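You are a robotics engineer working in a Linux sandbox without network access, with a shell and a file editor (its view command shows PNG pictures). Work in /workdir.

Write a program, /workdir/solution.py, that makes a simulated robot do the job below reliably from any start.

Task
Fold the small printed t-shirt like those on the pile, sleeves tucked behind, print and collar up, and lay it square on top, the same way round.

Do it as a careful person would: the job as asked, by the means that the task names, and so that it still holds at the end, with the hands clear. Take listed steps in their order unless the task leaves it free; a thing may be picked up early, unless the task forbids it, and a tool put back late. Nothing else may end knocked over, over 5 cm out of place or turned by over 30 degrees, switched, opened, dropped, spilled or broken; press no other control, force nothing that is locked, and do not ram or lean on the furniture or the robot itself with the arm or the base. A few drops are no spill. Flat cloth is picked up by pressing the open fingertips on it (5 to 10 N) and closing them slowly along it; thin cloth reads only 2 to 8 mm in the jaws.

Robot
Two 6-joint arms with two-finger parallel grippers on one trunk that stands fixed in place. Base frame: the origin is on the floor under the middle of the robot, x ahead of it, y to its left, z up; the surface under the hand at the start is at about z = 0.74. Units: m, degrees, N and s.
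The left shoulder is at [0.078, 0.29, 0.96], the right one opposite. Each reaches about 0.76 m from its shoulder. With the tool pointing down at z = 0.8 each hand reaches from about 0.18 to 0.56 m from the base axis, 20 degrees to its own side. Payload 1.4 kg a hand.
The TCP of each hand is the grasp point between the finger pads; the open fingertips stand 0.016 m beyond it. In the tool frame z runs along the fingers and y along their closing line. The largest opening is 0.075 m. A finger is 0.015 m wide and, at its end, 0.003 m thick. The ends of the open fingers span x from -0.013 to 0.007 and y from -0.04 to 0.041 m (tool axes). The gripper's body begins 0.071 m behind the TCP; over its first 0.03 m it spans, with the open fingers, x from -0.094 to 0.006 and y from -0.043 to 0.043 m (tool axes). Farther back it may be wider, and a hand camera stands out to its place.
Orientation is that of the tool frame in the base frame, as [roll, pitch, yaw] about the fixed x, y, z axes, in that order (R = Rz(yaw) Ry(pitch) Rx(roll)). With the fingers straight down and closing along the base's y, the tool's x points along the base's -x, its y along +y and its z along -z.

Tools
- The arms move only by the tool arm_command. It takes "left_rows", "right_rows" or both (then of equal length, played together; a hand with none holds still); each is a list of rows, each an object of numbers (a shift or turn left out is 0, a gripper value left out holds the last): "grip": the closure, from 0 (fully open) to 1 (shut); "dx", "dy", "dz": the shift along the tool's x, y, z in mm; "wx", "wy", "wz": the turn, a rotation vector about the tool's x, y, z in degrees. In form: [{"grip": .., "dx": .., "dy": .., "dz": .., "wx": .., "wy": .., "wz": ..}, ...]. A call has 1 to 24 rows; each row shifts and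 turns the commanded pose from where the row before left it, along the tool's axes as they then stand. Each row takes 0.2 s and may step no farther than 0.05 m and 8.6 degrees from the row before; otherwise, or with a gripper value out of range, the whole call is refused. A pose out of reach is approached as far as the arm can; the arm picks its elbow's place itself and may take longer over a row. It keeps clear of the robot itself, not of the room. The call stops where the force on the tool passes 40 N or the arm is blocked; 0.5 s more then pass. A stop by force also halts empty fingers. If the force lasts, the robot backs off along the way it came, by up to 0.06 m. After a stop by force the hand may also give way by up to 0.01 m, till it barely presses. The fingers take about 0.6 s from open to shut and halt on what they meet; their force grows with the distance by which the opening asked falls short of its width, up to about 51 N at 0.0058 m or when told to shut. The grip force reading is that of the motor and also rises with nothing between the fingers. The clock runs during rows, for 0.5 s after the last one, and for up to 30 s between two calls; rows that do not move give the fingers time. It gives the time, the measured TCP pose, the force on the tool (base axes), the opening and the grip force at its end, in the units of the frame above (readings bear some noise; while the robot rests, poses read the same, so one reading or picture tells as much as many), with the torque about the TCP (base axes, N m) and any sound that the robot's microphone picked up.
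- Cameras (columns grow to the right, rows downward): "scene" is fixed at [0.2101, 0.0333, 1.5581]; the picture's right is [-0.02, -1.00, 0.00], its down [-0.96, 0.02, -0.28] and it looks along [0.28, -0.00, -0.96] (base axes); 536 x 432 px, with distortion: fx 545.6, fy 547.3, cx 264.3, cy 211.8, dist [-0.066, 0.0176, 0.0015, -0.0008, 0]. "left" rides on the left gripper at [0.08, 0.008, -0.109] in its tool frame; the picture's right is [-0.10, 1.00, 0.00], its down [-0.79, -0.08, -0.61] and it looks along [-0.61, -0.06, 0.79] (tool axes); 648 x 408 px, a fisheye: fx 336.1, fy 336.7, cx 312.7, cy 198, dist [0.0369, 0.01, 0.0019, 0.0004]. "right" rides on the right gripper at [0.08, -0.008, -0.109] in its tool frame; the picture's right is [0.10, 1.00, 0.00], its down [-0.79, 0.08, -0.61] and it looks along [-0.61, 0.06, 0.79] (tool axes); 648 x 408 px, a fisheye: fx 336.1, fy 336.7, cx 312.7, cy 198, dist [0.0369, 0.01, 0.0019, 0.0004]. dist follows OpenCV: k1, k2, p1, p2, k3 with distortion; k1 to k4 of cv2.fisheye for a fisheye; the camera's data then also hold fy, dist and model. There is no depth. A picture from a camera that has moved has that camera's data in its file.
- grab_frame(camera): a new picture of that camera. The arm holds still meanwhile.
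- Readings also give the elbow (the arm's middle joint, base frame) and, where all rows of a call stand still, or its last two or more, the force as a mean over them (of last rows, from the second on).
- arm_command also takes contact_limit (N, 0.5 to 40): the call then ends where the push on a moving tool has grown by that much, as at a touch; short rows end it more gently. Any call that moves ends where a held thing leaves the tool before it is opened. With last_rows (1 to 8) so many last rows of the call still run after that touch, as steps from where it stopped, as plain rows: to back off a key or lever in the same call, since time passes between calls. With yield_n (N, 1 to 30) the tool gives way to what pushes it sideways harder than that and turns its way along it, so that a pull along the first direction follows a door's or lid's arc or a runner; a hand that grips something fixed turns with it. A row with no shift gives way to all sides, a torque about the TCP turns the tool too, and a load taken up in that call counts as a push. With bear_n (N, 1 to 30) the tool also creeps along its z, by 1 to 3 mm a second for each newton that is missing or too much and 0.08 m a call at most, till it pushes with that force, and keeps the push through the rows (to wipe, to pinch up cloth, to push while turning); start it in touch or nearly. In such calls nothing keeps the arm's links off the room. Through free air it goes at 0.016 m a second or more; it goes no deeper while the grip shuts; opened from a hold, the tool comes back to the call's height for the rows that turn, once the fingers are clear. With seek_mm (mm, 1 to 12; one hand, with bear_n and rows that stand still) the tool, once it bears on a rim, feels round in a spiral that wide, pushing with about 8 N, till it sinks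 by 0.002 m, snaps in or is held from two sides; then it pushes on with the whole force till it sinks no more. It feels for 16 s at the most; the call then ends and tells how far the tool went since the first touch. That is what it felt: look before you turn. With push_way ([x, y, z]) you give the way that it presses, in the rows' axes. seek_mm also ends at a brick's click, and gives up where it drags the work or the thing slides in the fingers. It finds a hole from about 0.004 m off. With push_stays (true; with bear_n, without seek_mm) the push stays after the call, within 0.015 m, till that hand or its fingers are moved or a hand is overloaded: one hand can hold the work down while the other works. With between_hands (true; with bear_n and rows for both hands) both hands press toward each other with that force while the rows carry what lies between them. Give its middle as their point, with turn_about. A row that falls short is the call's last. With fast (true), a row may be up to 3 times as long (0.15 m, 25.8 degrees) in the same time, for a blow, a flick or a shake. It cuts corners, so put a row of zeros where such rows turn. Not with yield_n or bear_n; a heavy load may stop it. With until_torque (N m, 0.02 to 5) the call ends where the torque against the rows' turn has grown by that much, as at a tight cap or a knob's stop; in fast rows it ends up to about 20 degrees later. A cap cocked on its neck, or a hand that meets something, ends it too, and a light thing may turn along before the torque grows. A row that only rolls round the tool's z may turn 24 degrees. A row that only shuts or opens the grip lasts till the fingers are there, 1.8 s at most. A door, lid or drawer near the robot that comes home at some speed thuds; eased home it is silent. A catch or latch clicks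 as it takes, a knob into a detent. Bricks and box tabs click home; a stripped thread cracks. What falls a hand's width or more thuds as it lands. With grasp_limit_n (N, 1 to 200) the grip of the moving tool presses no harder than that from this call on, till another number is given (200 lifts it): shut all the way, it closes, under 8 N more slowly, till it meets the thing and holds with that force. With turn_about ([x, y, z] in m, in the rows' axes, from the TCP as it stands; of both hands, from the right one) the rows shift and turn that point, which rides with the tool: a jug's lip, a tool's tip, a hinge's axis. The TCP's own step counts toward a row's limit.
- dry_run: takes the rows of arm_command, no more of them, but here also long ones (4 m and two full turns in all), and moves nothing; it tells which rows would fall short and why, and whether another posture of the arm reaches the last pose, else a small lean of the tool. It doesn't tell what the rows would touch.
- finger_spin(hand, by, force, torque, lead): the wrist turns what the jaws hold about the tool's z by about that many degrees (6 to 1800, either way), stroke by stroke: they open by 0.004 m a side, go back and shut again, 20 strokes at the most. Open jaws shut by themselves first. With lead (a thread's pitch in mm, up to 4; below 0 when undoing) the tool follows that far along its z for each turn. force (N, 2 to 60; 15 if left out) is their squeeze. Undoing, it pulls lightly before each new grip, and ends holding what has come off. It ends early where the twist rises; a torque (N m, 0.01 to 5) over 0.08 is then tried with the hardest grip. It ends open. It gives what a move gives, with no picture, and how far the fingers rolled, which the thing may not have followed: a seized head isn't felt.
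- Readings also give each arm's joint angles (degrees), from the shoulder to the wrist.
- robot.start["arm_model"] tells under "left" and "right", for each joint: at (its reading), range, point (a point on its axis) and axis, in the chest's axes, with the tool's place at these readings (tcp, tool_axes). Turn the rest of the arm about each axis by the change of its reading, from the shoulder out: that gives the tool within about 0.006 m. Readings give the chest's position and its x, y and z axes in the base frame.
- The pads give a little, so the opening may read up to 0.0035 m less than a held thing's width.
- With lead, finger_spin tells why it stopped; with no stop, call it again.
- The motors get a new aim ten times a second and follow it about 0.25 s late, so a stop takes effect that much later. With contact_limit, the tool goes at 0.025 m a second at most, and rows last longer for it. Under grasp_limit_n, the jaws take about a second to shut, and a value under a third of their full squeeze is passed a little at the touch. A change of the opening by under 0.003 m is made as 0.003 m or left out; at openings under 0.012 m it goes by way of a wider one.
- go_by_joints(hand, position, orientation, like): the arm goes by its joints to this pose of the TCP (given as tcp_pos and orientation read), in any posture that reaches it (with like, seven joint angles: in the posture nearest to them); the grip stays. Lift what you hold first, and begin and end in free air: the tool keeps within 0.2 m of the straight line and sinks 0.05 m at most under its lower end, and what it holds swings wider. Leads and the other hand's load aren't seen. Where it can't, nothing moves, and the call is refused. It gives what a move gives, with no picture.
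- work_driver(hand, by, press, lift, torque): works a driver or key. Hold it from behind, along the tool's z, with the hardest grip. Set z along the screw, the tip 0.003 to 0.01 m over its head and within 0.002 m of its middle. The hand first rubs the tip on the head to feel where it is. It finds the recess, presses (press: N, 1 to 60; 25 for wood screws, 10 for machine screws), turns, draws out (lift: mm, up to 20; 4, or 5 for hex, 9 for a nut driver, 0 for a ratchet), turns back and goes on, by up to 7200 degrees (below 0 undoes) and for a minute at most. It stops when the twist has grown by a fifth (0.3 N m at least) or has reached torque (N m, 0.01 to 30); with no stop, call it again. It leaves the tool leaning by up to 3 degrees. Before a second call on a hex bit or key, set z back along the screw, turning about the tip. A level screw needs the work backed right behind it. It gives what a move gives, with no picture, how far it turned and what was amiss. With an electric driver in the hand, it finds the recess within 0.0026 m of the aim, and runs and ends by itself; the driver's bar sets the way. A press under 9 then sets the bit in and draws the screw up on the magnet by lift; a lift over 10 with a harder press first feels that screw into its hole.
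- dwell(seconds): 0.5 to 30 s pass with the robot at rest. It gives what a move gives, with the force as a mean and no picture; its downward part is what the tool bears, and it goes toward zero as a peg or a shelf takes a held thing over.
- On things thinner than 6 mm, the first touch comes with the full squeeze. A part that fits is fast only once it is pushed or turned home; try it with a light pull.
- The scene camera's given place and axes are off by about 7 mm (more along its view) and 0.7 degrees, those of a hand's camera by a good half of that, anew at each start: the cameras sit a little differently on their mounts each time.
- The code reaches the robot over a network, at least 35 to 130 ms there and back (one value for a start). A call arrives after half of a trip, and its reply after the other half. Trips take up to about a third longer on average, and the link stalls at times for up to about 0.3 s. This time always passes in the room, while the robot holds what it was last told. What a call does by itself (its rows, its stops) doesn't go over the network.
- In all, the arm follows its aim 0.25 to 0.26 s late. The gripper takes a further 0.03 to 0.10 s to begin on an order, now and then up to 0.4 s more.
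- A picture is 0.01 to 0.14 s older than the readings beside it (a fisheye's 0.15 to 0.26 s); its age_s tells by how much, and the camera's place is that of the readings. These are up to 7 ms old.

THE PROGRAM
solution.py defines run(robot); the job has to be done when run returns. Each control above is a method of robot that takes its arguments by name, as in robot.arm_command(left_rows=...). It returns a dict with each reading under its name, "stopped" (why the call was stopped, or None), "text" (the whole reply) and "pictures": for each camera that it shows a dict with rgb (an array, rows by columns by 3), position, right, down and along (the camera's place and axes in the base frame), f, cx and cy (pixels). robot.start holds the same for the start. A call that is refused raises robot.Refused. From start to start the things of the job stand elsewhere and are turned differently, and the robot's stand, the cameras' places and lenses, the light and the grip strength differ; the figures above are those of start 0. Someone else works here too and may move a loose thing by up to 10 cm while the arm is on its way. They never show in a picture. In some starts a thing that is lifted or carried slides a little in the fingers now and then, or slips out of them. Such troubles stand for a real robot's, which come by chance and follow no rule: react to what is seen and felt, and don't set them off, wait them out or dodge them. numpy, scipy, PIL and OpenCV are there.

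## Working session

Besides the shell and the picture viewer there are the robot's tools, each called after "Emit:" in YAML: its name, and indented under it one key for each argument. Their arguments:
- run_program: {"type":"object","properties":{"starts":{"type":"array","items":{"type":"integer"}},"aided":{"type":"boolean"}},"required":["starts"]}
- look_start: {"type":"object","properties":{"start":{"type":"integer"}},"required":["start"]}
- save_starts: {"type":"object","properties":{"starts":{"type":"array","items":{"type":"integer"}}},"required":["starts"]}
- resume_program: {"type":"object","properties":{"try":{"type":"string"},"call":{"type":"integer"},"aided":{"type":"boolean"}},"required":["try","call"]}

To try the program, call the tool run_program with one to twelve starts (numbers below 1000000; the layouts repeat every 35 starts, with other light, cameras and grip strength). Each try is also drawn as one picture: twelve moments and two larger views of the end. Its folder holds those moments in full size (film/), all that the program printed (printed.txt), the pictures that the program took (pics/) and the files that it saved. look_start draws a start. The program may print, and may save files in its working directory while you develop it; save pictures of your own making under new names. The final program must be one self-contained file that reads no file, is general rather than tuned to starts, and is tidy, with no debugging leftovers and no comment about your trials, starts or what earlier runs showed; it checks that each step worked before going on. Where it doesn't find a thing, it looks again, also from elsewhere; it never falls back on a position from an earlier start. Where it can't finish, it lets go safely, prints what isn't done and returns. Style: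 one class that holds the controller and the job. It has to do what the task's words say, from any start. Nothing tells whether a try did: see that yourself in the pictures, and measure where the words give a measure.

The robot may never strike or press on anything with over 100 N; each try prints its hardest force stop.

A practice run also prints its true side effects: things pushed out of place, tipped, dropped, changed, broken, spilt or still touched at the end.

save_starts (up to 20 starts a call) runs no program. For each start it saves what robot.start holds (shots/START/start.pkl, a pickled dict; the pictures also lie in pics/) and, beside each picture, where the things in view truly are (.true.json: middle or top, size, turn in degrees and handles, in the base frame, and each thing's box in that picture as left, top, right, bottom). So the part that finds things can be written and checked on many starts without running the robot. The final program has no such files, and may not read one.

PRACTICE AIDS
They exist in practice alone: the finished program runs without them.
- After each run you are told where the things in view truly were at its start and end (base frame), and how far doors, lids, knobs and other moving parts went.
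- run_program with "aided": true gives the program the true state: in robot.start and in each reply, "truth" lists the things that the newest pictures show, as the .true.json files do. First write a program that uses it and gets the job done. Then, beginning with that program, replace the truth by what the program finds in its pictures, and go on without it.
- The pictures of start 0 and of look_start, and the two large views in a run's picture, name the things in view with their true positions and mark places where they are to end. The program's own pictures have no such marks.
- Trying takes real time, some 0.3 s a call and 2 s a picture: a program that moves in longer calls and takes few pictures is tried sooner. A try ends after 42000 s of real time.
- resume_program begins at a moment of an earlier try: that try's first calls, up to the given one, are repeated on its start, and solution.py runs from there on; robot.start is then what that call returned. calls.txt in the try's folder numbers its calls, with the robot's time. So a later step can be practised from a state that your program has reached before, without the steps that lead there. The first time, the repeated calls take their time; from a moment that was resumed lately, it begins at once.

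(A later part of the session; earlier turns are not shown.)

View /workdir/dev/t_right_a.png

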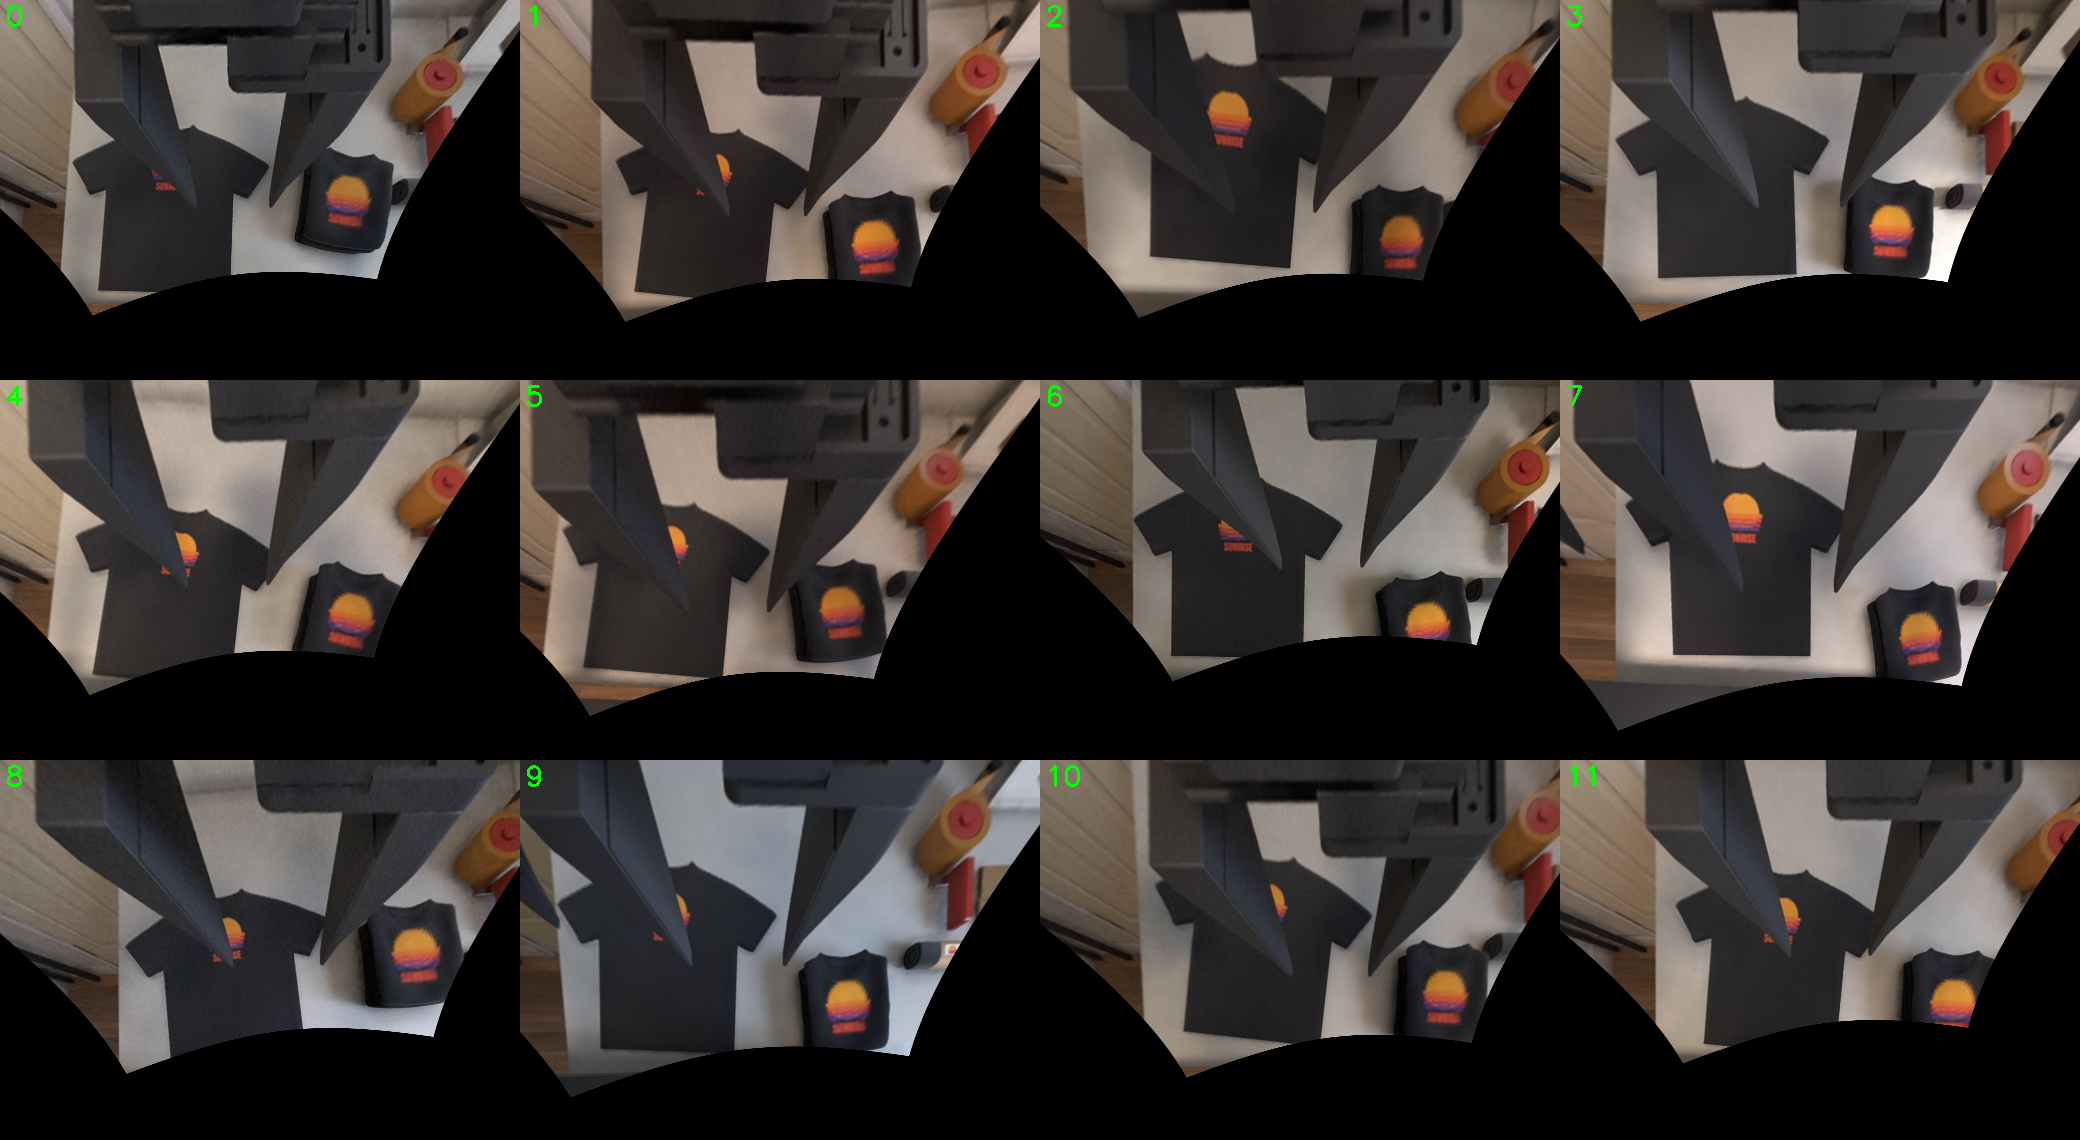

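View /workdir/dev/t_scene_b.png

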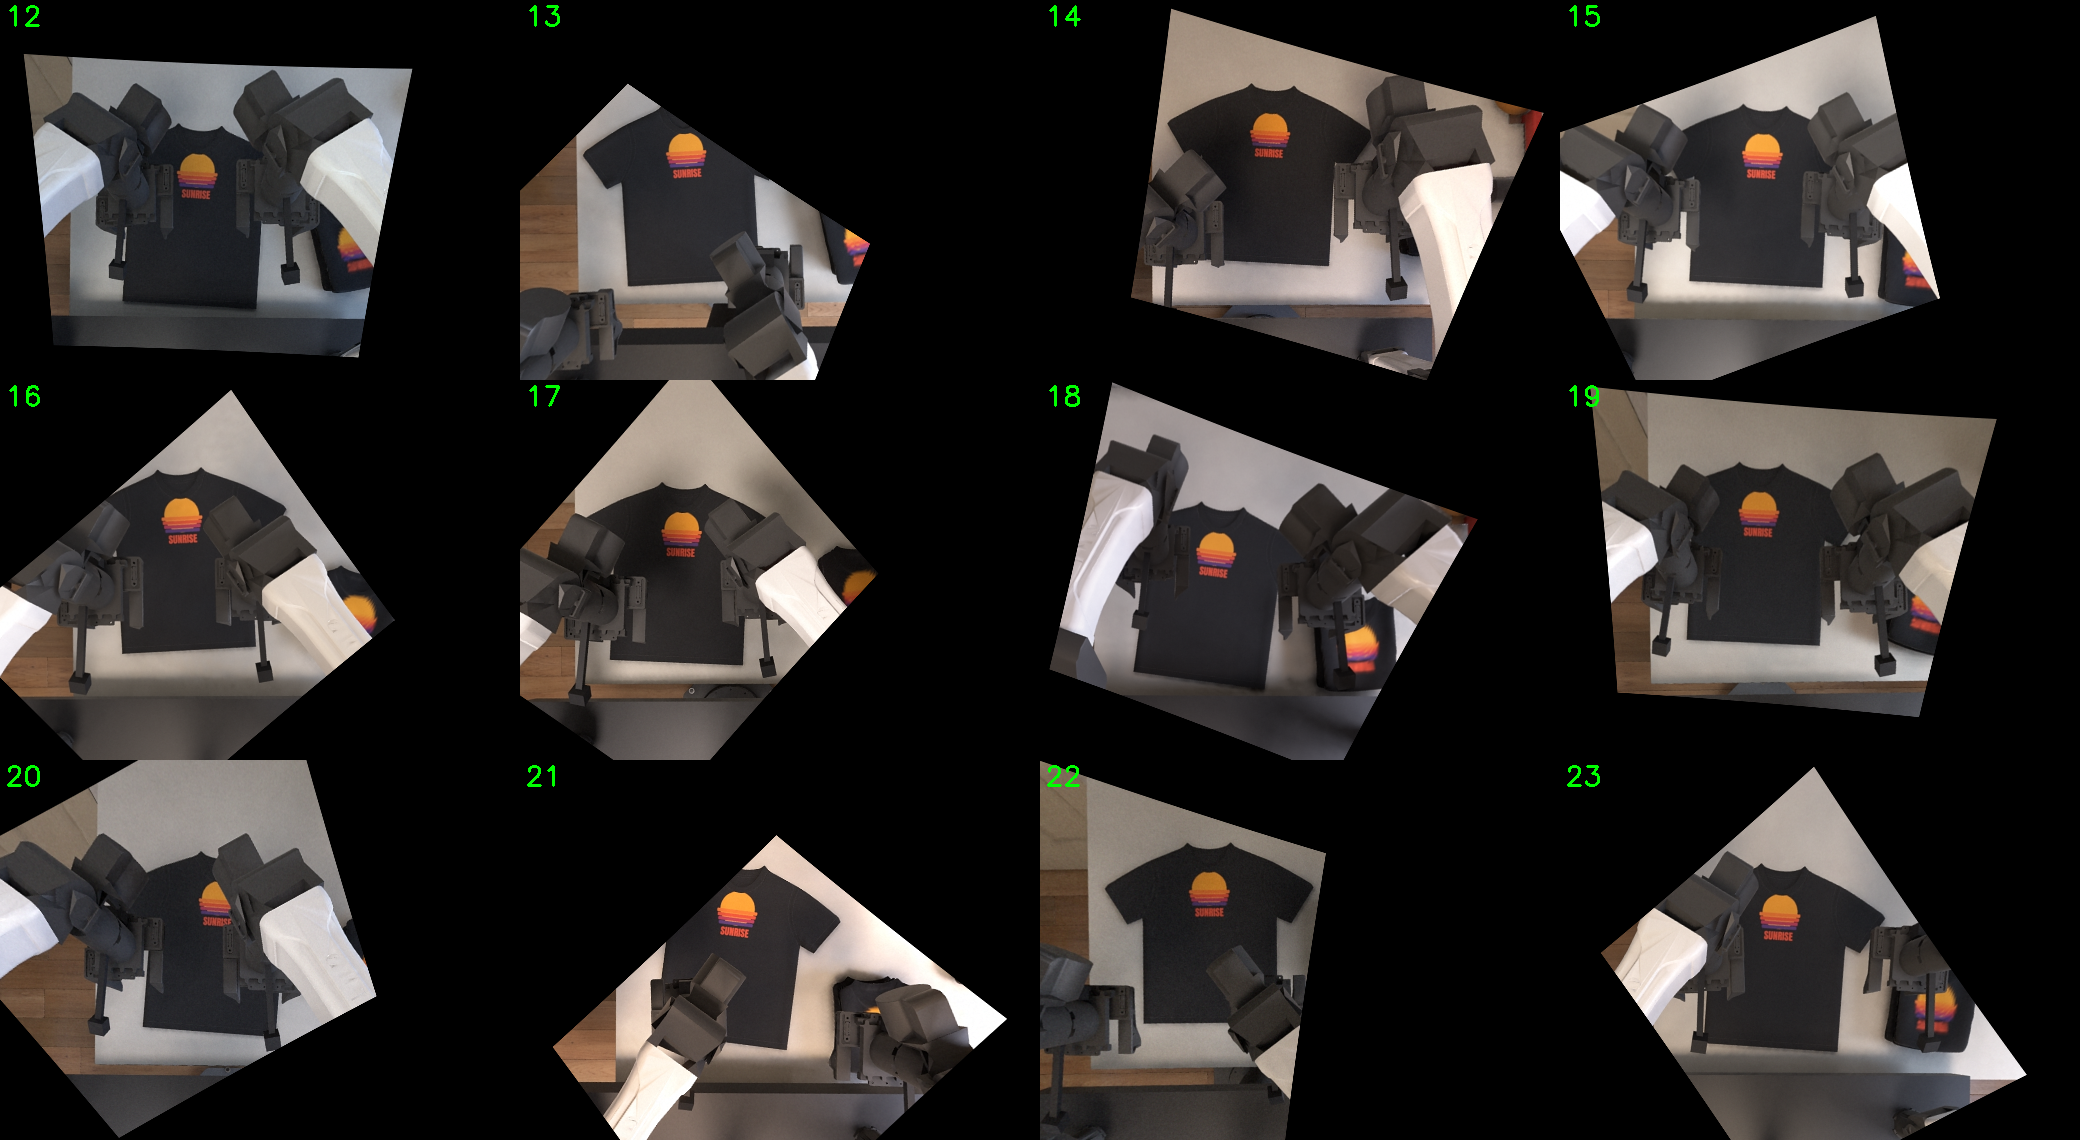

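```bash
cd /workdir; which gcc g++ cc clang tcc rustc go; python3 --version; python3 -c "import numba" ; python3 -c "import mujoco"; python3 -c "import matplotlib; print('mpl')"; ls runs runs/*; python3 - <<'E'
import pickle,numpy as np
for i in range(0,35,3):
    s=pickle.load(open(f'shots/{i}/start.pkl','rb'))
    print(i,s['left_tcp_pos'],s['right_tcp_pos'],s['chest position'],s['arm_model']['left']['point'][0],s['pictures']['scene']['f'],s['pictures']['left']['f'])
E
```

```text
Python 3.13.15
runs:
002_start1

runs/002_start1:
pics
0 [0.3019, 0.1447, 0.9879] [0.3203, -0.0889, 0.9503] [0.0, 0.0001, 0.9597] [0.06, 0.3, -0.0409] 545.6 336.1
3 [0.2823, 0.178, 0.9966] [0.3158, -0.1002, 0.9742] [0.0001, 0.0001, 0.9598] [0.06, 0.3, -0.0409] 545.6 336.1
6 [0.319, 0.0891, 0.9515] [0.3589, -0.2201, 0.9722] [0.0001, -0.0001, 0.9599] [0.06, 0.3, -0.0409] 545.6 336.1
9 [0.3552, 0.1742, 0.9506] [0.2702, -0.0663, 1.0132] [0.0, 0.0002, 0.9599] [0.06, 0.3, -0.0409] 545.6 336.1
12 [0.3157, 0.0988, 0.9523] [0.309, -0.1262, 0.9887] [0.0001, -0.0, 0.9601] [0.06, 0.3, -0.0409] 545.6 336.1
15 [0.2982, 0.1521, 0.9798] [0.305, -0.1353, 0.9859] [0.0002, -0.0, 0.96] [0.06, 0.3, -0.0409] 545.6 336.1
18 [0.3522, 0.1803, 0.9504] [0.2654, -0.072, 1.0084] [0.0, 0.0001, 0.9603] [0.06, 0.3, -0.0409] 545.6 336.1
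21 [0.3241, 0.0857, 0.9501] [0.2722, -0.1927, 1.0214] [0.0, -0.0, 0.9601] [0.06, 0.3, -0.0409] 545.6 336.1
24 [0.2986, 0.1456, 1.0183] [0.2588, -0.0851, 1.0046] [-0.0, -0.0001, 0.9601] [0.06, 0.3, -0.0409] 545.6 336.1
27 [0.2748, 0.1904, 1.0193] [0.3187, -0.0931, 0.9502] [0.0001, -0.0, 0.9598] [0.06, 0.3, -0.0409] 545.6 336.1
30 [0.301, 0.1423, 1.003] [0.3096, -0.1187, 0.9511] [0.0001, -0.0, 0.9601] [0.06, 0.3, -0.0409] 545.6 336.1
33 [0.2725, 0.0294, 0.9531] [0.2817, -0.1792, 0.999] [0.0, 0.0002, 0.9598] [0.06, 0.3, -0.0409] 545.6 336.1which: no gcc in (/usr/local/sbin:/usr/local/bin:/usr/sbin:/usr/bin:/sbin:/bin)
which: no g++ in (/usr/local/sbin:/usr/local/bin:/usr/sbin:/usr/bin:/sbin:/bin)
which: no cc in (/usr/local/sbin:/usr/local/bin:/usr/sbin:/usr/bin:/sbin:/bin)
which: no clang in (/usr/local/sbin:/usr/local/bin:/usr/sbin:/usr/bin:/sbin:/bin)
which: no tcc in (/usr/local/sbin:/usr/local/bin:/usr/sbin:/usr/bin:/sbin:/bin)
which: no rustc in (/usr/local/sbin:/usr/local/bin:/usr/sbin:/usr/bin:/sbin:/bin)
which: no go in (/usr/local/sbin:/usr/local/bin:/usr/sbin:/usr/bin:/sbin:/bin)
Traceback (most recent call last):
  File "<string>", line 1, in <module>
    import numba
ModuleNotFoundError: No module named 'numba'
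Traceback (most recent call last):
  File "<string>", line 1, in <module>
    import matplotlib; print('mpl')
    ^^^^^^^^^^^^^^^^^
ModuleNotFoundError: No module named 'matplotlib'
```

```bash
cd /workdir; python3 -c "import mujoco; print(mujoco.__version__)"; cat > dev/kin.py <<'E'
import numpy as np, pickle
from scipy.spatial.transform import Rotation as Rot
class Arm:
    def __init__(s, model, chest=(0,0,0.96)):
        s.idx=[0,1,3,4,5,6]
        s.at=np.radians(np.array(model['at'])[s.idx]); s.rng=np.radians(np.array(model['range'])[s.idx])
        s.pt=np.array(model['point'])[s.idx]+chest; ax=np.array(model['axis'])[s.idx]; s.ax=ax/np.linalg.norm(ax,axis=1)[:,None]
        s.tcp=np.array(model['tcp'])+chest; s.R0=Rot.from_matrix(np.array(model['tool_axes']).T).as_matrix()
    def fk(s,q,full=False):
        R=np.eye(3); t=np.zeros(3); P=[];A=[]
        for a,p,d in zip(s.ax,s.pt,q-s.at):
            P.append(R@p+t);A.append(R@a)
            K=np.array([[0,-a[2],a[1]],[a[2],0,-a[0]],[-a[1],a[0],0]])
            Q=np.eye(3)+np.sin(d)*K+(1-np.cos(d))*K@K
            t=t+R@(p-Q@p); R=R@Q
        if full: return R@s.tcp+t,R@s.R0,np.array(P),np.array(A)
        return R@s.tcp+t,R@s.R0
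    def ik(s,p,R,q=None,it=60):
        q=s.at.copy() if q is None else q.copy()
        for _ in range(it):
            x,Q,P,A=s.fk(q,True)
            e=np.r_[p-x,0.2*Rot.from_matrix(R@Q.T).as_rotvec()]
            if np.linalg.norm(e)<2e-4: break
            J=np.vstack([np.cross(A,x-P).T,0.2*A.T])
            dq=J.T@np.linalg.solve(J@J.T+2e-4*np.eye(6),e)
            dq*=min(1,0.35/np.abs(dq).max())
            q=np.clip(q+dq,s.rng[:,0],s.rng[:,1])
        return q,np.linalg.norm(e)
DOWN=np.diag([-1.,1,-1])
def ori(yaw=0,tilt=0,tdir=0):
    "fingers down, turned by yaw about the vertical, then fingertips leaned by tilt toward heading tdir"
    a=np.radians(tdir)
    return Rot.from_rotvec(np.radians(tilt)*np.array([np.sin(a),-np.cos(a),0])).as_matrix()@Rot.from_euler('z',yaw,degrees=True).as_matrix()@DOWN
if __name__=='__main__':
    s=pickle.load(open('shots/0/start.pkl','rb'))
    L=Arm(s['arm_model']['left']);R=Arm(s['arm_model']['right'])
    print('min tilt (radial) to reach, left arm; rows x, cols y')
    for z in (0.755,0.85,1.0,1.1,1.2,1.3):
      print('z',z); ys=np.arange(0.4,-0.45,-0.1)
      print('     ',' '.join('%5.2f'%y for y in ys))
      for x in np.arange(0.8,0.1,-0.05):
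        row=[]
        for y in ys:
            hd=np.degrees(np.arctan2(y-0.3,x-0.06)); r='    -'
            for t in range(0,95,10):
                q,e=L.ik(np.array([x,y,z]),ori(hd,t,hd),it=30)
                if e<2e-3: r='%5d'%t;break
            row.append(r)
        print('%5.2f'%x,' '.join(row))
E
python3 dev/kin.py
```

```text
3.10.0
min tilt (radial) to reach, left arm; rows x, cols y
z 0.755
       0.40  0.30  0.20  0.10  0.00 -0.10 -0.20 -0.30 -0.40
 0.80    80    70    80     -     -     -     -     -     -
 0.75    60    50    60    60    80     -     -     -     -
 0.70    40    40    40    50    60     -     -     -     -
 0.65    30    30    30    40    50    60     -     -     -
 0.60    20    20    20    20    30    50    70     -     -
 0.55    10     0    10    10    20    40    60     -     -
 0.50     0     0     0     0    10    30    50    80     -
 0.45     0     0     0     0     0    20    40    60     -
 0.40     0     0     0     0     0    10    30    50     -
 0.35     0     0     0     0     0     0    20    50     -
 0.30     0     0     0     0     0     0    20    40    70
 0.25     0     0     0     0     0     0    10    40    70
 0.20     0     0     0     0     0     0    10    30    60
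 0.15     0     0     0     0     0     0    10    30    60
z 0.85
       0.40  0.30  0.20  0.10  0.00 -0.10 -0.20 -0.30 -0.40
 0.80    70    70    70    80     -     -     -     -     -
 0.75    60    60    60    60    80     -     -     -     -
 0.70    40    40    40    50    60    80     -     -     -
 0.65    30    30    30    40    50    60    90     -     -
 0.60    20    20    20    30    40    50    70     -     -
 0.55    10    10    10    20    30    40    60     -     -
 0.50     0     0     0    10    20    30    50    70     -
 0.45     0     0     0     0    10    20    40    60     -
 0.40     0     0     0     0     0    20    30    60     -
 0.35     0     0     0     0     0    10    30    50    80
 0.30     0     0     0     0     0     0    20    40    70
 0.25     0     0     0     0     0     0    20    40    70
 0.20     0     0     0     0     0     0    10    40    60
 0.15     0     0     0     0     0     0    10    30    60
z 1.0
       0.40  0.30  0.20  0.10  0.00 -0.10 -0.20 -0.30 -0.40
 0.80    80    80    80    90     -     -     -     -     -
 0.75    70    70    70    70    80     -     -     -     -
 0.70    60    50    60    60    70    90     -     -     -
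 0.65    50    40    50    50    60    70     -     -     -
 0.60    40    30    40    40    50    60    80     -     -
 0.55    30    20    30    30    40    50    70     -     -
 0.50    20    20    20    20    30    40    60    80     -
 0.45    10    10    10    20    20    40    50    70     -
 0.40     0     0     0    10    20    30    50    70     -
 0.35     0     0     0     0    10    20    40    60    90
 0.30     0     0     0     0    10    20    40    60    80
 0.25     0     0     0     0     0    20    30    50    80
 0.20     0     0     0     0     0    10    30    50    70
 0.15     0     0     0     0     0    10    30    50    70
z 1.1
       0.40  0.30  0.20  0.10  0.00 -0.10 -0.20 -0.30 -0.40
 0.80     -    90     -     -     -     -     -     -     -
 0.75    80    80    80    90     -     -     -     -     -
 0.70    70    70    70    70    80     -     -     -     -
 0.65    60    60    60    60    70    80     -     -     -
 0.60    50    50    50    50    60    70    90     -     -
 0.55    40    40    40    50    50    70    80     -     -
 0.50    30    30    30    40    50    60    70    90     -
 0.45    30    30    30    30    40    50    70    80     -
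 0.40    20    20    20    30    30    50    60    80     -
 0.35    20    20    20    20    30    40    50    70     -
 0.30    20    20    20    20    30    40    50    70    90
 0.25    20    20    20    20    20    30    50    60    90
 0.20    30    30    30    20    20    30    40    60    80
 0.15    30    40    30    20    20    30    40    60    80
z 1.2
       0.40  0.30  0.20  0.10  0.00 -0.10 -0.20 -0.30 -0.40
 0.80     -     -     -     -     -     -     -     -     -
 0.75     -    90     -     -     -     -     -     -     -
 0.70    80    80    80    90     -     -     -     -     -
 0.65    70    70    70    80    90     -     -     -     -
 0.60    70    70    70    70    80    90     -     -     -
 0.55    60    60    60    60    70    80     -     -     -
 0.50    50    50    50    60    60    70    90     -     -
 0.45    50    50    50    50    60    70    80     -     -
 0.40    40    40    40    50    50    60    80    90     -
 0.35    40    40    40    40    50    60    70    90     -
 0.30    40    40    40    40    50    50    70    80     -
 0.25    50    50    50    40    40    50    60    80     -
 0.20    50    50    50    40    40    50    60    80     -
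 0.15    50    60    50    50    40    50    60    80     -
z 1.3
       0.40  0.30  0.20  0.10  0.00 -0.10 -0.20 -0.30 -0.40
 0.80     -     -     -     -     -     -     -     -     -
 0.75     -     -     -     -     -     -     -     -     -
 0.70     -     -     -     -     -     -     -     -     -
 0.65    90    90    90     -     -     -     -     -     -
 0.60    90    80    90    90     -     -     -     -     -
 0.55    80    80    80    80    90     -     -     -     -
 0.50    70    70    70    80    80    90     -     -     -
 0.45    70    70    70    70    80    90     -     -     -
 0.40    70    70    70    70    70    80    90     -     -
 0.35    60    60    60    70    70    80    90     -     -
 0.30    60    60    60    60    70    80    90     -     -
 0.25    70    70    70    60    70    70    80     -     -
 0.20    70    70    70    60    60    70    80     -     -
 0.15    70    80    70    70    60    70    80    90     -
```

```bash
cd /workdir; cat > dev/base.py <<'E'
import time
import cv2
import numpy as np
from scipy.spatial.transform import Rotation as Rot
DOWN=np.diag([-1.,1,-1])
def ori(yaw=0,tilt=0,tdir=0):
    a=np.radians(tdir)
    return Rot.from_rotvec(np.radians(tilt)*np.array([np.sin(a),-np.cos(a),0])).as_matrix()@Rot.from_euler('z',yaw,degrees=True).as_matrix()@DOWN
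H=('left','right')
class Ctl:
    def __init__(s,robot):
        s.r=robot; s.last=robot.start; s.cmd={h:s.pose(h) for h in H}; s.t0=time.time()
    def pose(s,h):
        return np.array(s.last[h+'_tcp_pos'],float),Rot.from_euler('xyz',s.last[h+'_orientation'],degrees=True).as_matrix()
    def log(s,tag):
        o=f"[{tag}] t={s.last['time']} real={time.time()-s.t0:.0f} stop={s.last['stopped']}"
        for h in H:
            p,R=s.pose(h); c,C=s.cmd[h]
            o+=f"\n    {h[0]} p={p.round(4).tolist()} err={((p-c)*1000).round(1).tolist()} rerr={np.degrees(Rot.from_matrix(R@C.T).as_rotvec()).round(1).tolist()} F={s.last[h+'_force']} open={s.last[h+'_opening']} gf={s.last[h+'_grip_force']}"
        print(o,flush=True)
    def rows(s,h,poses,grips=None):
        p,R=s.cmd[h]; out=[]
        for i,(q,Q) in enumerate(poses):
            d=R.T@(np.asarray(q)-p)*1000; w=np.degrees(Rot.from_matrix(R.T@Q).as_rotvec())
            row=dict(zip(('dx','dy','dz','wx','wy','wz'),map(float,np.r_[d,w])))
            if grips is not None and grips[i] is not None: row['grip']=float(grips[i])
            out.append(row); p,R=np.asarray(q,float),Q
        s.cmd[h]=(p,R); return out
    def path(s,ways,step=0.04,turn=8.0,grip=None,tag='',**kw):
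        "ways: hand -> list of (p,R) waypoints, equal lengths"
        seq={h:[] for h in ways}; cur={h:s.cmd[h] for h in ways}
        for k in range(len(next(iter(ways.values())))):
            n=1
            for h in ways:
                p,R=cur[h]; q,Q=ways[h][k]
                n=max(n,int(np.ceil(np.linalg.norm(np.asarray(q)-p)/step-1e-6)),int(np.ceil(np.degrees(Rot.from_matrix(R.T@Q).magnitude())/turn-1e-6)))
            for h in ways:
                p,R=cur[h]; q,Q=ways[h][k]; q=np.asarray(q,float); w=Rot.from_matrix(R.T@Q).as_rotvec()
                seq[h]+=[(p+(q-p)*i/n,R@Rot.from_rotvec(w*i/n).as_matrix()) for i in range(1,n+1)]
                cur[h]=(q,Q)
        N=len(next(iter(seq.values())))
        for a in range(0,N,24):
            args={h+'_rows':s.rows(h,seq[h][a:a+24],None if grip is None else [grip]*24) for h in ways}
            s.last=s.r.arm_command(**args,**kw)
            if s.last['stopped']: break
        s.log(tag); return s.last
    def go(s,tag='',step=0.04,grip=None,kw={},**t):
        return s.path({h:[v] for h,v in t.items()},step=step,grip=grip,tag=tag,**kw)
    def grip(s,hands,vals,tag='grip',**kw):
        s.last=s.r.arm_command(**{h+'_rows':[{'grip':float(g)} for g in vals] for h in hands},**kw); s.log(tag); return s.last
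    def snap(s,cam='scene'):
        r=s.r.grab_frame(camera=cam); return r['pictures'][cam]
E
cat > dev/p1.py <<'E'
def run(robot):
    c=Ctl(robot)
    T=robot.start['truth']; print(T)
    c.go('aside',left=([0.25,0.42,1.0],ori(30)),right=([0.36,-0.33,1.0],ori(0)))
    print(c.last['text']); print(c.last.keys(), c.last['pictures'].keys())
    c.snap('right')
    c.grip(H,[0,0])
    c.go('aside',right=([0.25,-0.5,1.05],ori(-20,20,-20)))
    r=robot.grab_frame(camera='scene'); print(r['text'],r.keys(),r.get('truth'))
    c.snap('right')
    c.go('above',left=([0.25,0.20,0.80],ori(90)),right=([0.245,0.0,0.80],ori(-90)))
    c.snap('scene')
    c.go('near',left=([0.25,0.20,0.765],ori(90)),right=([0.245,0.0,0.765],ori(-90)))
    c.grip(H,[0]*8,bear_n=7); print(c.last['text'])
    c.grip(H,np.linspace(0.1,1,10),bear_n=7); print(c.last['text'])
    c.snap('left')
    for h in H: c.cmd[h]=c.pose(h)
    c.go('lift',left=([0.25,0.20,0.85],ori(90)),right=([0.245,0.0,0.85],ori(-90)))
    c.snap('scene');c.snap('left')
E
cat dev/base.py dev/p1.py > solution.py
```

```text
(no output)
```

Emit:
run_program:
  starts: [0]
  aided: true

```text
start 0: the program ran to its end; ended at 15 s after 15 calls; force stops 0; side effects: none; picture: runs/004_start0/film.png
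truly, at the start (base frame, m): small printed t-shirt middle [0.454, 0.096, 0.742], its own corners (two of the hem, then the upper outer ends) [[0.226, 0.268, 0.742], [0.219, -0.065, 0.742], [0.563, -0.159, 0.743], [0.574, 0.346, 0.743]], the middle of its top edge [0.657, 0.092, 0.742], 100% lying open; folded printed t-shirt middle [0.435, -0.326, 0.792], turned -99.0 degrees; folded printed t-shirt middle [0.438, -0.339, 0.771], turned -98.0 degrees; folded printed t-shirt middle [0.444, -0.335, 0.75], turned -101.0 degrees
truly, at the end (base frame, m): small printed t-shirt middle [0.454, 0.096, 0.742], its own corners (two of the hem, then the upper outer ends) [[0.226, 0.268, 0.742], [0.219, -0.065, 0.742], [0.563, -0.159, 0.743], [0.574, 0.346, 0.743]], the middle of its top edge [0.657, 0.092, 0.742], 100% lying open; folded printed t-shirt middle [0.435, -0.326, 0.792], turned -99.0 degrees; folded printed t-shirt middle [0.438, -0.339, 0.771], turned -98.0 degrees; folded printed t-shirt middle [0.444, -0.335, 0.75], turned -101.0 degrees
truly, parts that move: brown carton left bottom flap turns from 90 (shut) to 0 (open) degrees: 0 at the start, 0 to 0 on the way, 0 at the end
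0.2525, 0.2324, 0.7739] err=[2.5, 32.4, 8.9] rerr=[0.2, -0.1, -9.1] F=[0.6, 1.0, 0.6] open=0.075 gf=0.1
    r p=[0.2517, -0.0989, 0.793] err=[6.7, -98.9, 28.0] rerr=[-3.5, -3.5, 14.1] F=[0.7, 0.2, 0.9] open=0.075 gf=0.0
time: 11.1
left_tcp_pos: [0.2525, 0.2324, 0.7739]
left_orientation: [-179.9, 0.2, -99.1]
left_force: [0.6, 1.0, 0.6]
left_mean force: [0.26, 0.45, 1.17]
left_torque: [0.02, 0.05, -0.02]
left_opening: 0.075
left_grip_force: 0.1
left_joint angles: [7.1, 8.0, 0.0, 151.0, 20.9, 90.2, 88.0]
left_elbow: [0.116, 0.2931, 1.221]
right_tcp_pos: [0.2517, -0.0989, 0.793]
right_orientation: [177.0, 3.9, 104.0]
right_force: [0.7, 0.2, 0.9]
right_mean force: [-0.05, 0.35, 1.05]
right_torque: [-0.01, 0.02, 0.01]
right_opening: 0.075
right_grip_force: 0.0
right_joint angles: [41.2, 12.7, 0.0, 137.2, 29.2, 94.8, 117.0]
right_elbow: [0.119, -0.2491, 1.2181]
left joints allow a turn about the tool's z of: [180.0, -20.0]
right joints allow a turn about the tool's z of: [0.0, -170.0]
chest position: [0.0, 0.0001, 0.9597]
chest axes: [[1.0, 0.0, 0.0], [0.0, 1.0, 0.0], [0.0, 0.0, 1.0]]
[grip] t=13.8 real=28 stop=None
    l p=[0.2525, 0.2322, 0.7698] err=[2.5, 32.2, 4.8] rerr=[0.2, -0.4, -8.7] F=[-0.5, 0.3, 1.8] open=0.0 gf=38.7
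    r p=[0.2516, -0.0988, 0.7882] err=[6.6, -98.8, 23.2] rerr=[-3.2, -3.3, 14.0] F=[-0.5, 0.4, 0.9] open=0.0 gf=39.5
time: 13.8
left_tcp_pos: [0.2525, 0.2322, 0.7698]
left_orientation: [-179.6, 0.2, -98.7]
left_force: [-0.5, 0.3, 1.8]
left_mean force: [0.02, 0.47, 0.92]
left_torque: [-0.04, 0.01, -0.01]
left_opening: 0.0
left_grip_force: 38.7
left_joint angles: [7.1, 8.7, 0.0, 151.6, 19.3, 90.2, 88.4]
left_elbow: [0.1199, 0.2928, 1.221]
right_tcp_pos: [0.2516, -0.0988, 0.7882]
right_orientation: [177.1, 3.6, 103.9]
right_force: [-0.5, 0.4, 0.9]
right_mean force: [-0.24, 0.28, 0.95]
right_torque: [0.0, 0.01, -0.02]
right_opening: 0.0
right_grip_force: 39.5
right_joint angles: [41.0, 13.6, 0.0, 137.6, 27.9, 94.5, 117.0]
right_elbow: [0.1218, -0.246, 1.217]
left joints allow a turn about the tool's z of: [200.0, -20.0]
right joints allow a turn about the tool's z of: [0.0, -190.0]
chest position: [0.0, 0.0001, 0.9597]
chest axes: [[1.0, 0.0, 0.0], [0.0, 1.0, 0.0], [0.0, 0.0, 1.0]]
[lift] t=14.7 real=32 stop=None
    l p=[0.2516, 0.2229, 0.7902] err=[1.6, 22.9, -59.8] rerr=[0.0, -0.9, -7.0] F=[-0.9, 0.7, -0.5] open=0.0 gf=39.0
    r p=[0.2509, -0.0983, 0.7883] err=[5.9, -98.3, -61.7] rerr=[-3.2, -3.3, 14.1] F=[-1.1, -0.6, 0.4] open=0.0 gf=39.1
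```

```bash
cd /workdir/runs/004_start0; ls . pics film; cat calls.txt | cut -c1-200; head -c 7000 printed.txt
```

```text
.:
calls.txt
film
film.png
pics
printed.txt
solution.py

film:
00_0s.png
01_0s.png
02_5s.png
03_5s.png
04_8s.png
05_8s.png
06_14s.png
07_14s.png
08_15s.png
09_15s.png
10_15s.png
11_15s.png

pics:
000_left.json
000_left.png
000_right.json
000_right.png
000_scene.json
000_scene.png
002_right.json
002_right.png
005_scene.json
005_scene.png
006_right.json
006_right.png
008_scene.json
008_scene.png
013_left.json
013_left.png
015_scene.json
015_scene.png
016_left.json
016_left.png
1 2.2 s arm_command
2 2.2 s grab_frame
3 3.2 s arm_command
4 5.0 s arm_command
5 5.0 s grab_frame
6 5.1 s grab_frame
7 8.1 s arm_command
8 8.1 s grab_frame
9 8.9 s arm_command
10 11.1 s arm_command
11 13.8 s arm_command
12 13.9 s grab_frame
13 14.7 s arm_command
14 14.7 s grab_frame
15 14.8 s grab_frame
[{'name': 'small printed t-shirt', 'centre': [0.454, 0.096, 0.742], 'corners': [[0.226, 0.268, 0.742], [0.219, -0.065, 0.742], [0.563, -0.159, 0.743], [0.574, 0.346, 0.743]], 'top_z': 0.748, 'own_corners': [[0.226, 0.268, 0.742], [0.219, -0.065, 0.742], [0.563, -0.159, 0.743], [0.574, 0.346, 0.743]], 'lies_open': 1.0, 'neck': [0.657, 0.092, 0.742]}, {'name': 'folded printed t-shirt', 'centre': [0.435, -0.326, 0.792], 'size': [0.189, 0.229, 0.021], 'yaw': -99.0, 'tilt': 0, 'foot_top_z': [0.782, 0.802]}, {'name': 'folded printed t-shirt', 'centre': [0.438, -0.339, 0.771], 'size': [0.189, 0.229, 0.021], 'yaw': -98.0, 'tilt': 0, 'foot_top_z': [0.758, 0.783]}, {'name': 'folded printed t-shirt', 'centre': [0.444, -0.335, 0.75], 'size': [0.189, 0.229, 0.021], 'yaw': -101.0, 'tilt': 0, 'foot_top_z': [0.738, 0.762]}]
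[aside] t=2.2 real=4 stop=None
    l p=[0.2487, 0.4205, 0.9991] err=[-1.3, 0.5, -0.9] rerr=[1.3, 0.0, 1.5] F=[-1.4, 0.0, -0.8] open=0.075 gf=0.0
    r p=[0.3597, -0.3303, 0.9986] err=[-0.3, -0.3, -1.4] rerr=[-0.8, -1.1, -1.7] F=[-3.5, -0.6, -1.1] open=0.075 gf=0.0
time: 2.2
left_tcp_pos: [0.2487, 0.4205, 0.9991]
left_orientation: [178.9, 0.6, -148.5]
left_force: [-1.4, 0.0, -0.8]
left_torque: [-0.05, -0.03, 0.03]
left_opening: 0.075
left_grip_force: 0.0
left_joint angles: [-31.7, -1.4, 0.0, 101.5, 79.3, 91.1, -0.2]
left_elbow: [0.072, 0.3069, 1.2239]
right_tcp_pos: [0.3597, -0.3303, 0.9986]
right_orientation: [-179.2, 1.1, 178.3]
right_force: [-3.5, -0.6, -1.1]
right_torque: [0.05, -0.08, 0.0]
right_opening: 0.075
right_grip_force: 0.0
right_joint angles: [-4.9, 15.2, 0.0, 82.9, 80.7, 90.7, -3.3]
right_elbow: [0.1489, -0.3081, 1.215]
left joints allow a turn about the tool's z of: [120.0, -130.0]
right joints allow a turn about the tool's z of: [130.0, -110.0]
chest position: [0.0, 0.0001, 0.9597]
chest axes: [[1.0, 0.0, 0.0], [0.0, 1.0, 0.0], [0.0, 0.0, 1.0]]
dict_keys(['stopped', 'text', 'time', 'left_tcp_pos', 'left_orientation', 'left_force', 'left_torque', 'left_opening', 'left_grip_force', 'left_joint angles', 'left_elbow', 'right_tcp_pos', 'right_orientation', 'right_force', 'right_torque', 'right_opening', 'right_grip_force', 'right_joint angles', 'right_elbow', "left joints allow a turn about the tool's z of", "right joints allow a turn about the tool's z of", 'chest position', 'chest axes', 'truth', 'pictures']) dict_keys([])
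[grip] t=3.2 real=8 stop=None
    l p=[0.2477, 0.4213, 0.9996] err=[-2.3, 1.3, -0.4] rerr=[1.1, 0.2, 0.6] F=[-0.8, -0.9, -0.6] open=0.075 gf=0.0
    r p=[0.3576, -0.3316, 0.9986] err=[-2.4, -1.6, -1.4] rerr=[-0.7, -0.5, -0.7] F=[-2.6, 0.4, -1.6] open=0.075 gf=0.0
[aside] t=5.0 real=11 stop=None
    l p=[0.2478, 0.4213, 0.9997] err=[-2.2, 1.3, -0.3] rerr=[1.1, 0.2, 0.6] F=[-1.7, -1.0, -1.2] open=0.075 gf=0.1
    r p=[0.2469, -0.5002, 1.0444] err=[-3.1, -0.2, -5.6] rerr=[0.6, 2.2, -1.9] F=[-0.7, -1.0, 0.1] open=0.075 gf=0.0
taken dict_keys(['stopped', 'text', 'taken', 'truth', 'pictures']) [{'name': 'small printed t-shirt', 'centre': [0.454, 0.096, 0.742], 'corners': [[0.226, 0.268, 0.742], [0.219, -0.065, 0.742], [0.563, -0.159, 0.743], [0.574, 0.346, 0.743]], 'top_z': 0.748, 'own_corners': [[0.226, 0.268, 0.742], [0.219, -0.065, 0.742], [0.563, -0.159, 0.743], [0.574, 0.346, 0.743]], 'lies_open': 1.0, 'neck': [0.657, 0.092, 0.742]}, {'name': 'folded printed t-shirt', 'centre': [0.435, -0.326, 0.792], 'size': [0.189, 0.229, 0.021], 'yaw': -99.0, 'tilt': 0, 'foot_top_z': [0.782, 0.802]}, {'name': 'banded t-shirt roll', 'centre': [0.472, -0.548, 0.76], 'size': [0.15, 0.054, 0.04], 'yaw': -89.0, 'tilt': 0, 'foot_top_z': [0.74, 0.78]}, {'name': 'folded printed t-shirt', 'centre': [0.438, -0.339, 0.771], 'size': [0.189, 0.229, 0.021], 'yaw': -98.0, 'tilt': 0, 'foot_top_z': [0.758, 0.783]}, {'name': 'folded printed t-shirt', 'centre': [0.444, -0.335, 0.75], 'size': [0.189, 0.229, 0.021], 'yaw': -101.0, 'tilt': 0, 'foot_top_z': [0.738, 0.762]}, {'name': 'brown carton left bottom flap', 'centre': [0.48, -0.73, 0.748], 'handles': [[0.451, -0.754, 0.749]], 'moves': 'turns', 'axis': [0.0, -1.0, 0.03], 'pivot': [0.519, -0.73, 0.748], 'now': 0.0, 'shut_open': [90.0, 0.0]}]
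[above] t=8.1 real=18 stop=None
    l p=[0.2453, 0.2342, 0.8336] err=[-4.7, 34.2, 33.6] rerr=[0.2, 0.8, -11.1] F=[-0.7, 1.3, 0.7] open=0.075 gf=0.0
    r p=[0.242, -0.1061, 0.8471] err=[-3.0, -106.1, 47.1] rerr=[-4.7, -1.7, 15.3] F=[0.1, -1.4, 0.1] open=0.075 gf=0.0
[near] t=8.9 real=20 stop=None
    l p=[0.2425, 0.2339, 0.7982] err=[-7.5, 33.9, 33.2] rerr=[0.3, 2.2, -9.1] F=[0.8, 0.2, 0.4] open=0.075 gf=0.0
    r p=[0.2445, -0.1048, 0.8163] err=[-0.5, -104.8, 51.3] rerr=[-4.7, -1.7, 14.3] F=[-0.4, 0.9, -0.2] open=0.075 gf=0.1
[grip] t=11.1 real=24 stop=None
    l p=[0.2525, 0.2324, 0.7739] err=[2.5, 32.4, 8.9] rerr=[0.2, -0.1, -9.1] F=[0.6, 1.0, 0.6] open=0.075 gf=0.1
    r p=[0.2517, -0.0989, 0.793] err=[6.7, -98.9, 28.0] rerr=[-3.5, -3.5, 14.1] F=[0.7, 0.2, 0.9] open=0.075 gf=0.0
time: 11.1
left_tcp_pos: [0.2525, 0.2324, 0.7739]
left_orientation: [-179.9, 0.2, -99.1]
left_force: [0.6, 1.0, 0.6]
left_mean force: [0.26, 0.45, 1.17]
left_torque: [0.02, 0.05, -0.02]
left_opening: 0.075
left_grip_force: 0.1
left_joint angles: [7.1, 8.0, 0.0, 151.0, 20.9, 90.2, 88.0]
left_elbow: [0.116, 0.2931, 1.221]
right_tcp_pos: [0.2517, -0.0989, 0.793]
right_orientation: [177.0, 3.9, 104.0]
right_force: [0.7, 0.2, 0.9]
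right_mean force: [-0.05, 0.35, 1.05]
right_torque: [-0.01, 0.02, 0.01]
right_opening: 0.075
right_grip_force: 0.0
right_joint angles: [41.2, 12.7, 0.0, 137.2, 29.2, 94.8, 117.0]
right_elbow: [0.119, -0.2491, 1.2181]
left joints allow a turn about the tool's z of: [180.0, -20.0]
right joints allow a turn about the tool's z of: [0.0, -170.0]
chest position: [0.0, 0.0001, 0.9597]
chest axes: [[1.0, 0.0, 0.0], [0.0, 1.0, 0.0], [0.0, 0.0, 1.0]]
[grip] t=13.8 real=28 stop=None
    l p=[0.2525, 0.2322, 0.7698] err=[2.5, 32.2, 4.8] rerr=[0.2, -0.4, -8.7] F=[-0.5, 0.3, 1.8] open=0.0 gf=38.7
    r p=[0.2516, -0.0988, 0.7882] err=[6.6, -98.8, 23.2] rerr=[-3.2, -3.3, 14.0] F=[-0.5, 0.4, 0.9] open=0.0 gf=39.5
time: 13.8
left_tcp_pos: [0.2525, 0.2322, 0.7698]
left_orientation: [-179.6, 0.2, -98.7]
left_force: [-0.5, 0.3, 1.8]
left_mean force: [0.02, 0.47, 0.92]
left_torque: [-0.04, 0.01, -0.01]
left_opening: 0.0
left_grip_force: 38.7
left_joint angles: [7.1, 8.7, 0.0, 151.6, 19.3, 90.2, 88.4]
left_elbow: [0.1199, 0.2928, 1.221]
right_tcp_pos: [0.2516, -0.0988, 0.7882]
right_orientation: [177.1, 3.6, 103.9]
right_force: [-0.5, 0.4, 0.9]
right_mean force: [-0.24, 0.28, 0.95]
right_torque: [0.0, 0.01, -0.02]
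right_opening: 0.0
right_grip_force: 39.5
right_joint angles: [41.0, 13.6, 0.0, 137.6, 27.9, 94.5, 117.0]
right_elbow: [0.1218, -0.246, 1.217]
left joints allow a turn about the tool's z of: [200.0, -20.0]
right joints allow a turn about the tool's z of: [0.0, -190.0]
chest position: [0.0, 0.0001, 0.9597]
chest axes: [[1.0, 0.0, 0.0], [0.0, 1.0, 0.0], [0.0, 0.0, 1.0]]
[lift] t=14.7 real=32
```

View /workdir/runs/004_start0/film.png

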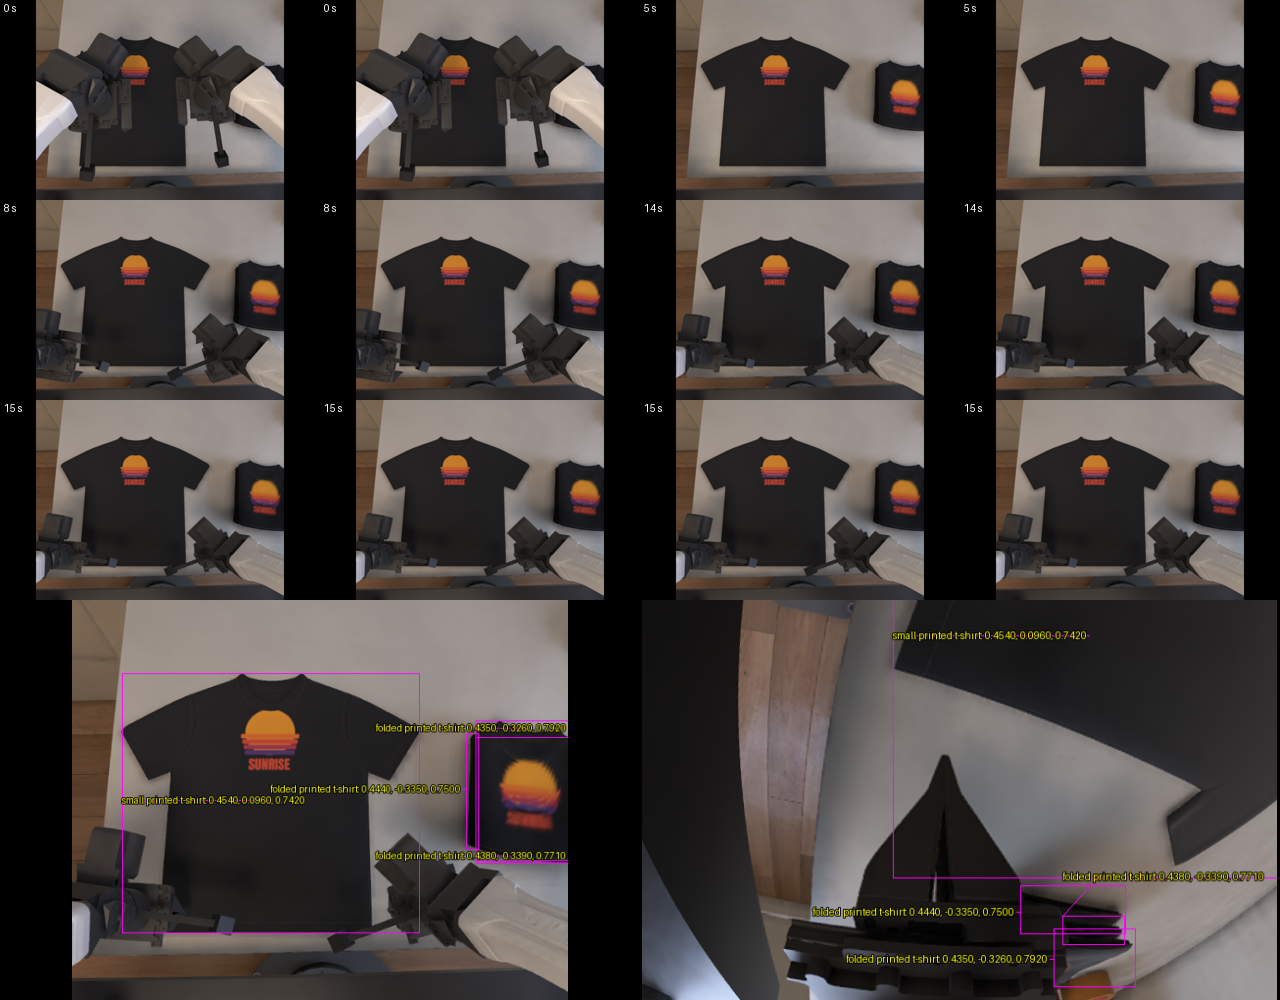

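```bash
cd /workdir; python3 - <<'E'
s=open('dev/base.py').read()
s=s.replace("""        print(o,flush=True)""","""        extra=[l for l in s.last['text'].split('\\n') if not l.startswith(('left_','right_','time','chest','left joints','right joints'))]
        if extra: o+='\\n    '+' | '.join(extra)
        print(o,flush=True)""")
open('dev/base.py','w').write(s)
E
cat > dev/p1.py <<'E'
def run(robot):
    c=Ctl(robot)
    c.go('above',left=([0.255,0.21,0.80],ori(0)),right=([0.25,-0.01,0.80],ori(0)),grip=0.4)
    c.go('near',left=([0.255,0.21,0.765],ori(0)),right=([0.25,-0.01,0.765],ori(0)))
    c.snap('left')
    c.grip(H,[0.4]*8,bear_n=7)
    c.snap('left')
    c.grip(H,np.linspace(0.45,1,10),bear_n=7)
    c.snap('left')
    c.grip(H,[1])
    c.go('lift',left=([0.255,0.21,0.85],ori(0)),right=([0.25,-0.01,0.85],ori(0)))
    c.snap('scene');c.snap('left')
    c.go('lift',left=([0.28,0.21,1.0],ori(0,10)),right=([0.275,-0.01,1.0],ori(0,10)))
    c.snap('scene');c.snap('left')
    print(robot.grab_frame(camera='scene')['truth'][0])
E
cat dev/base.py dev/p1.py > solution.py
```

```text
(no output)
```

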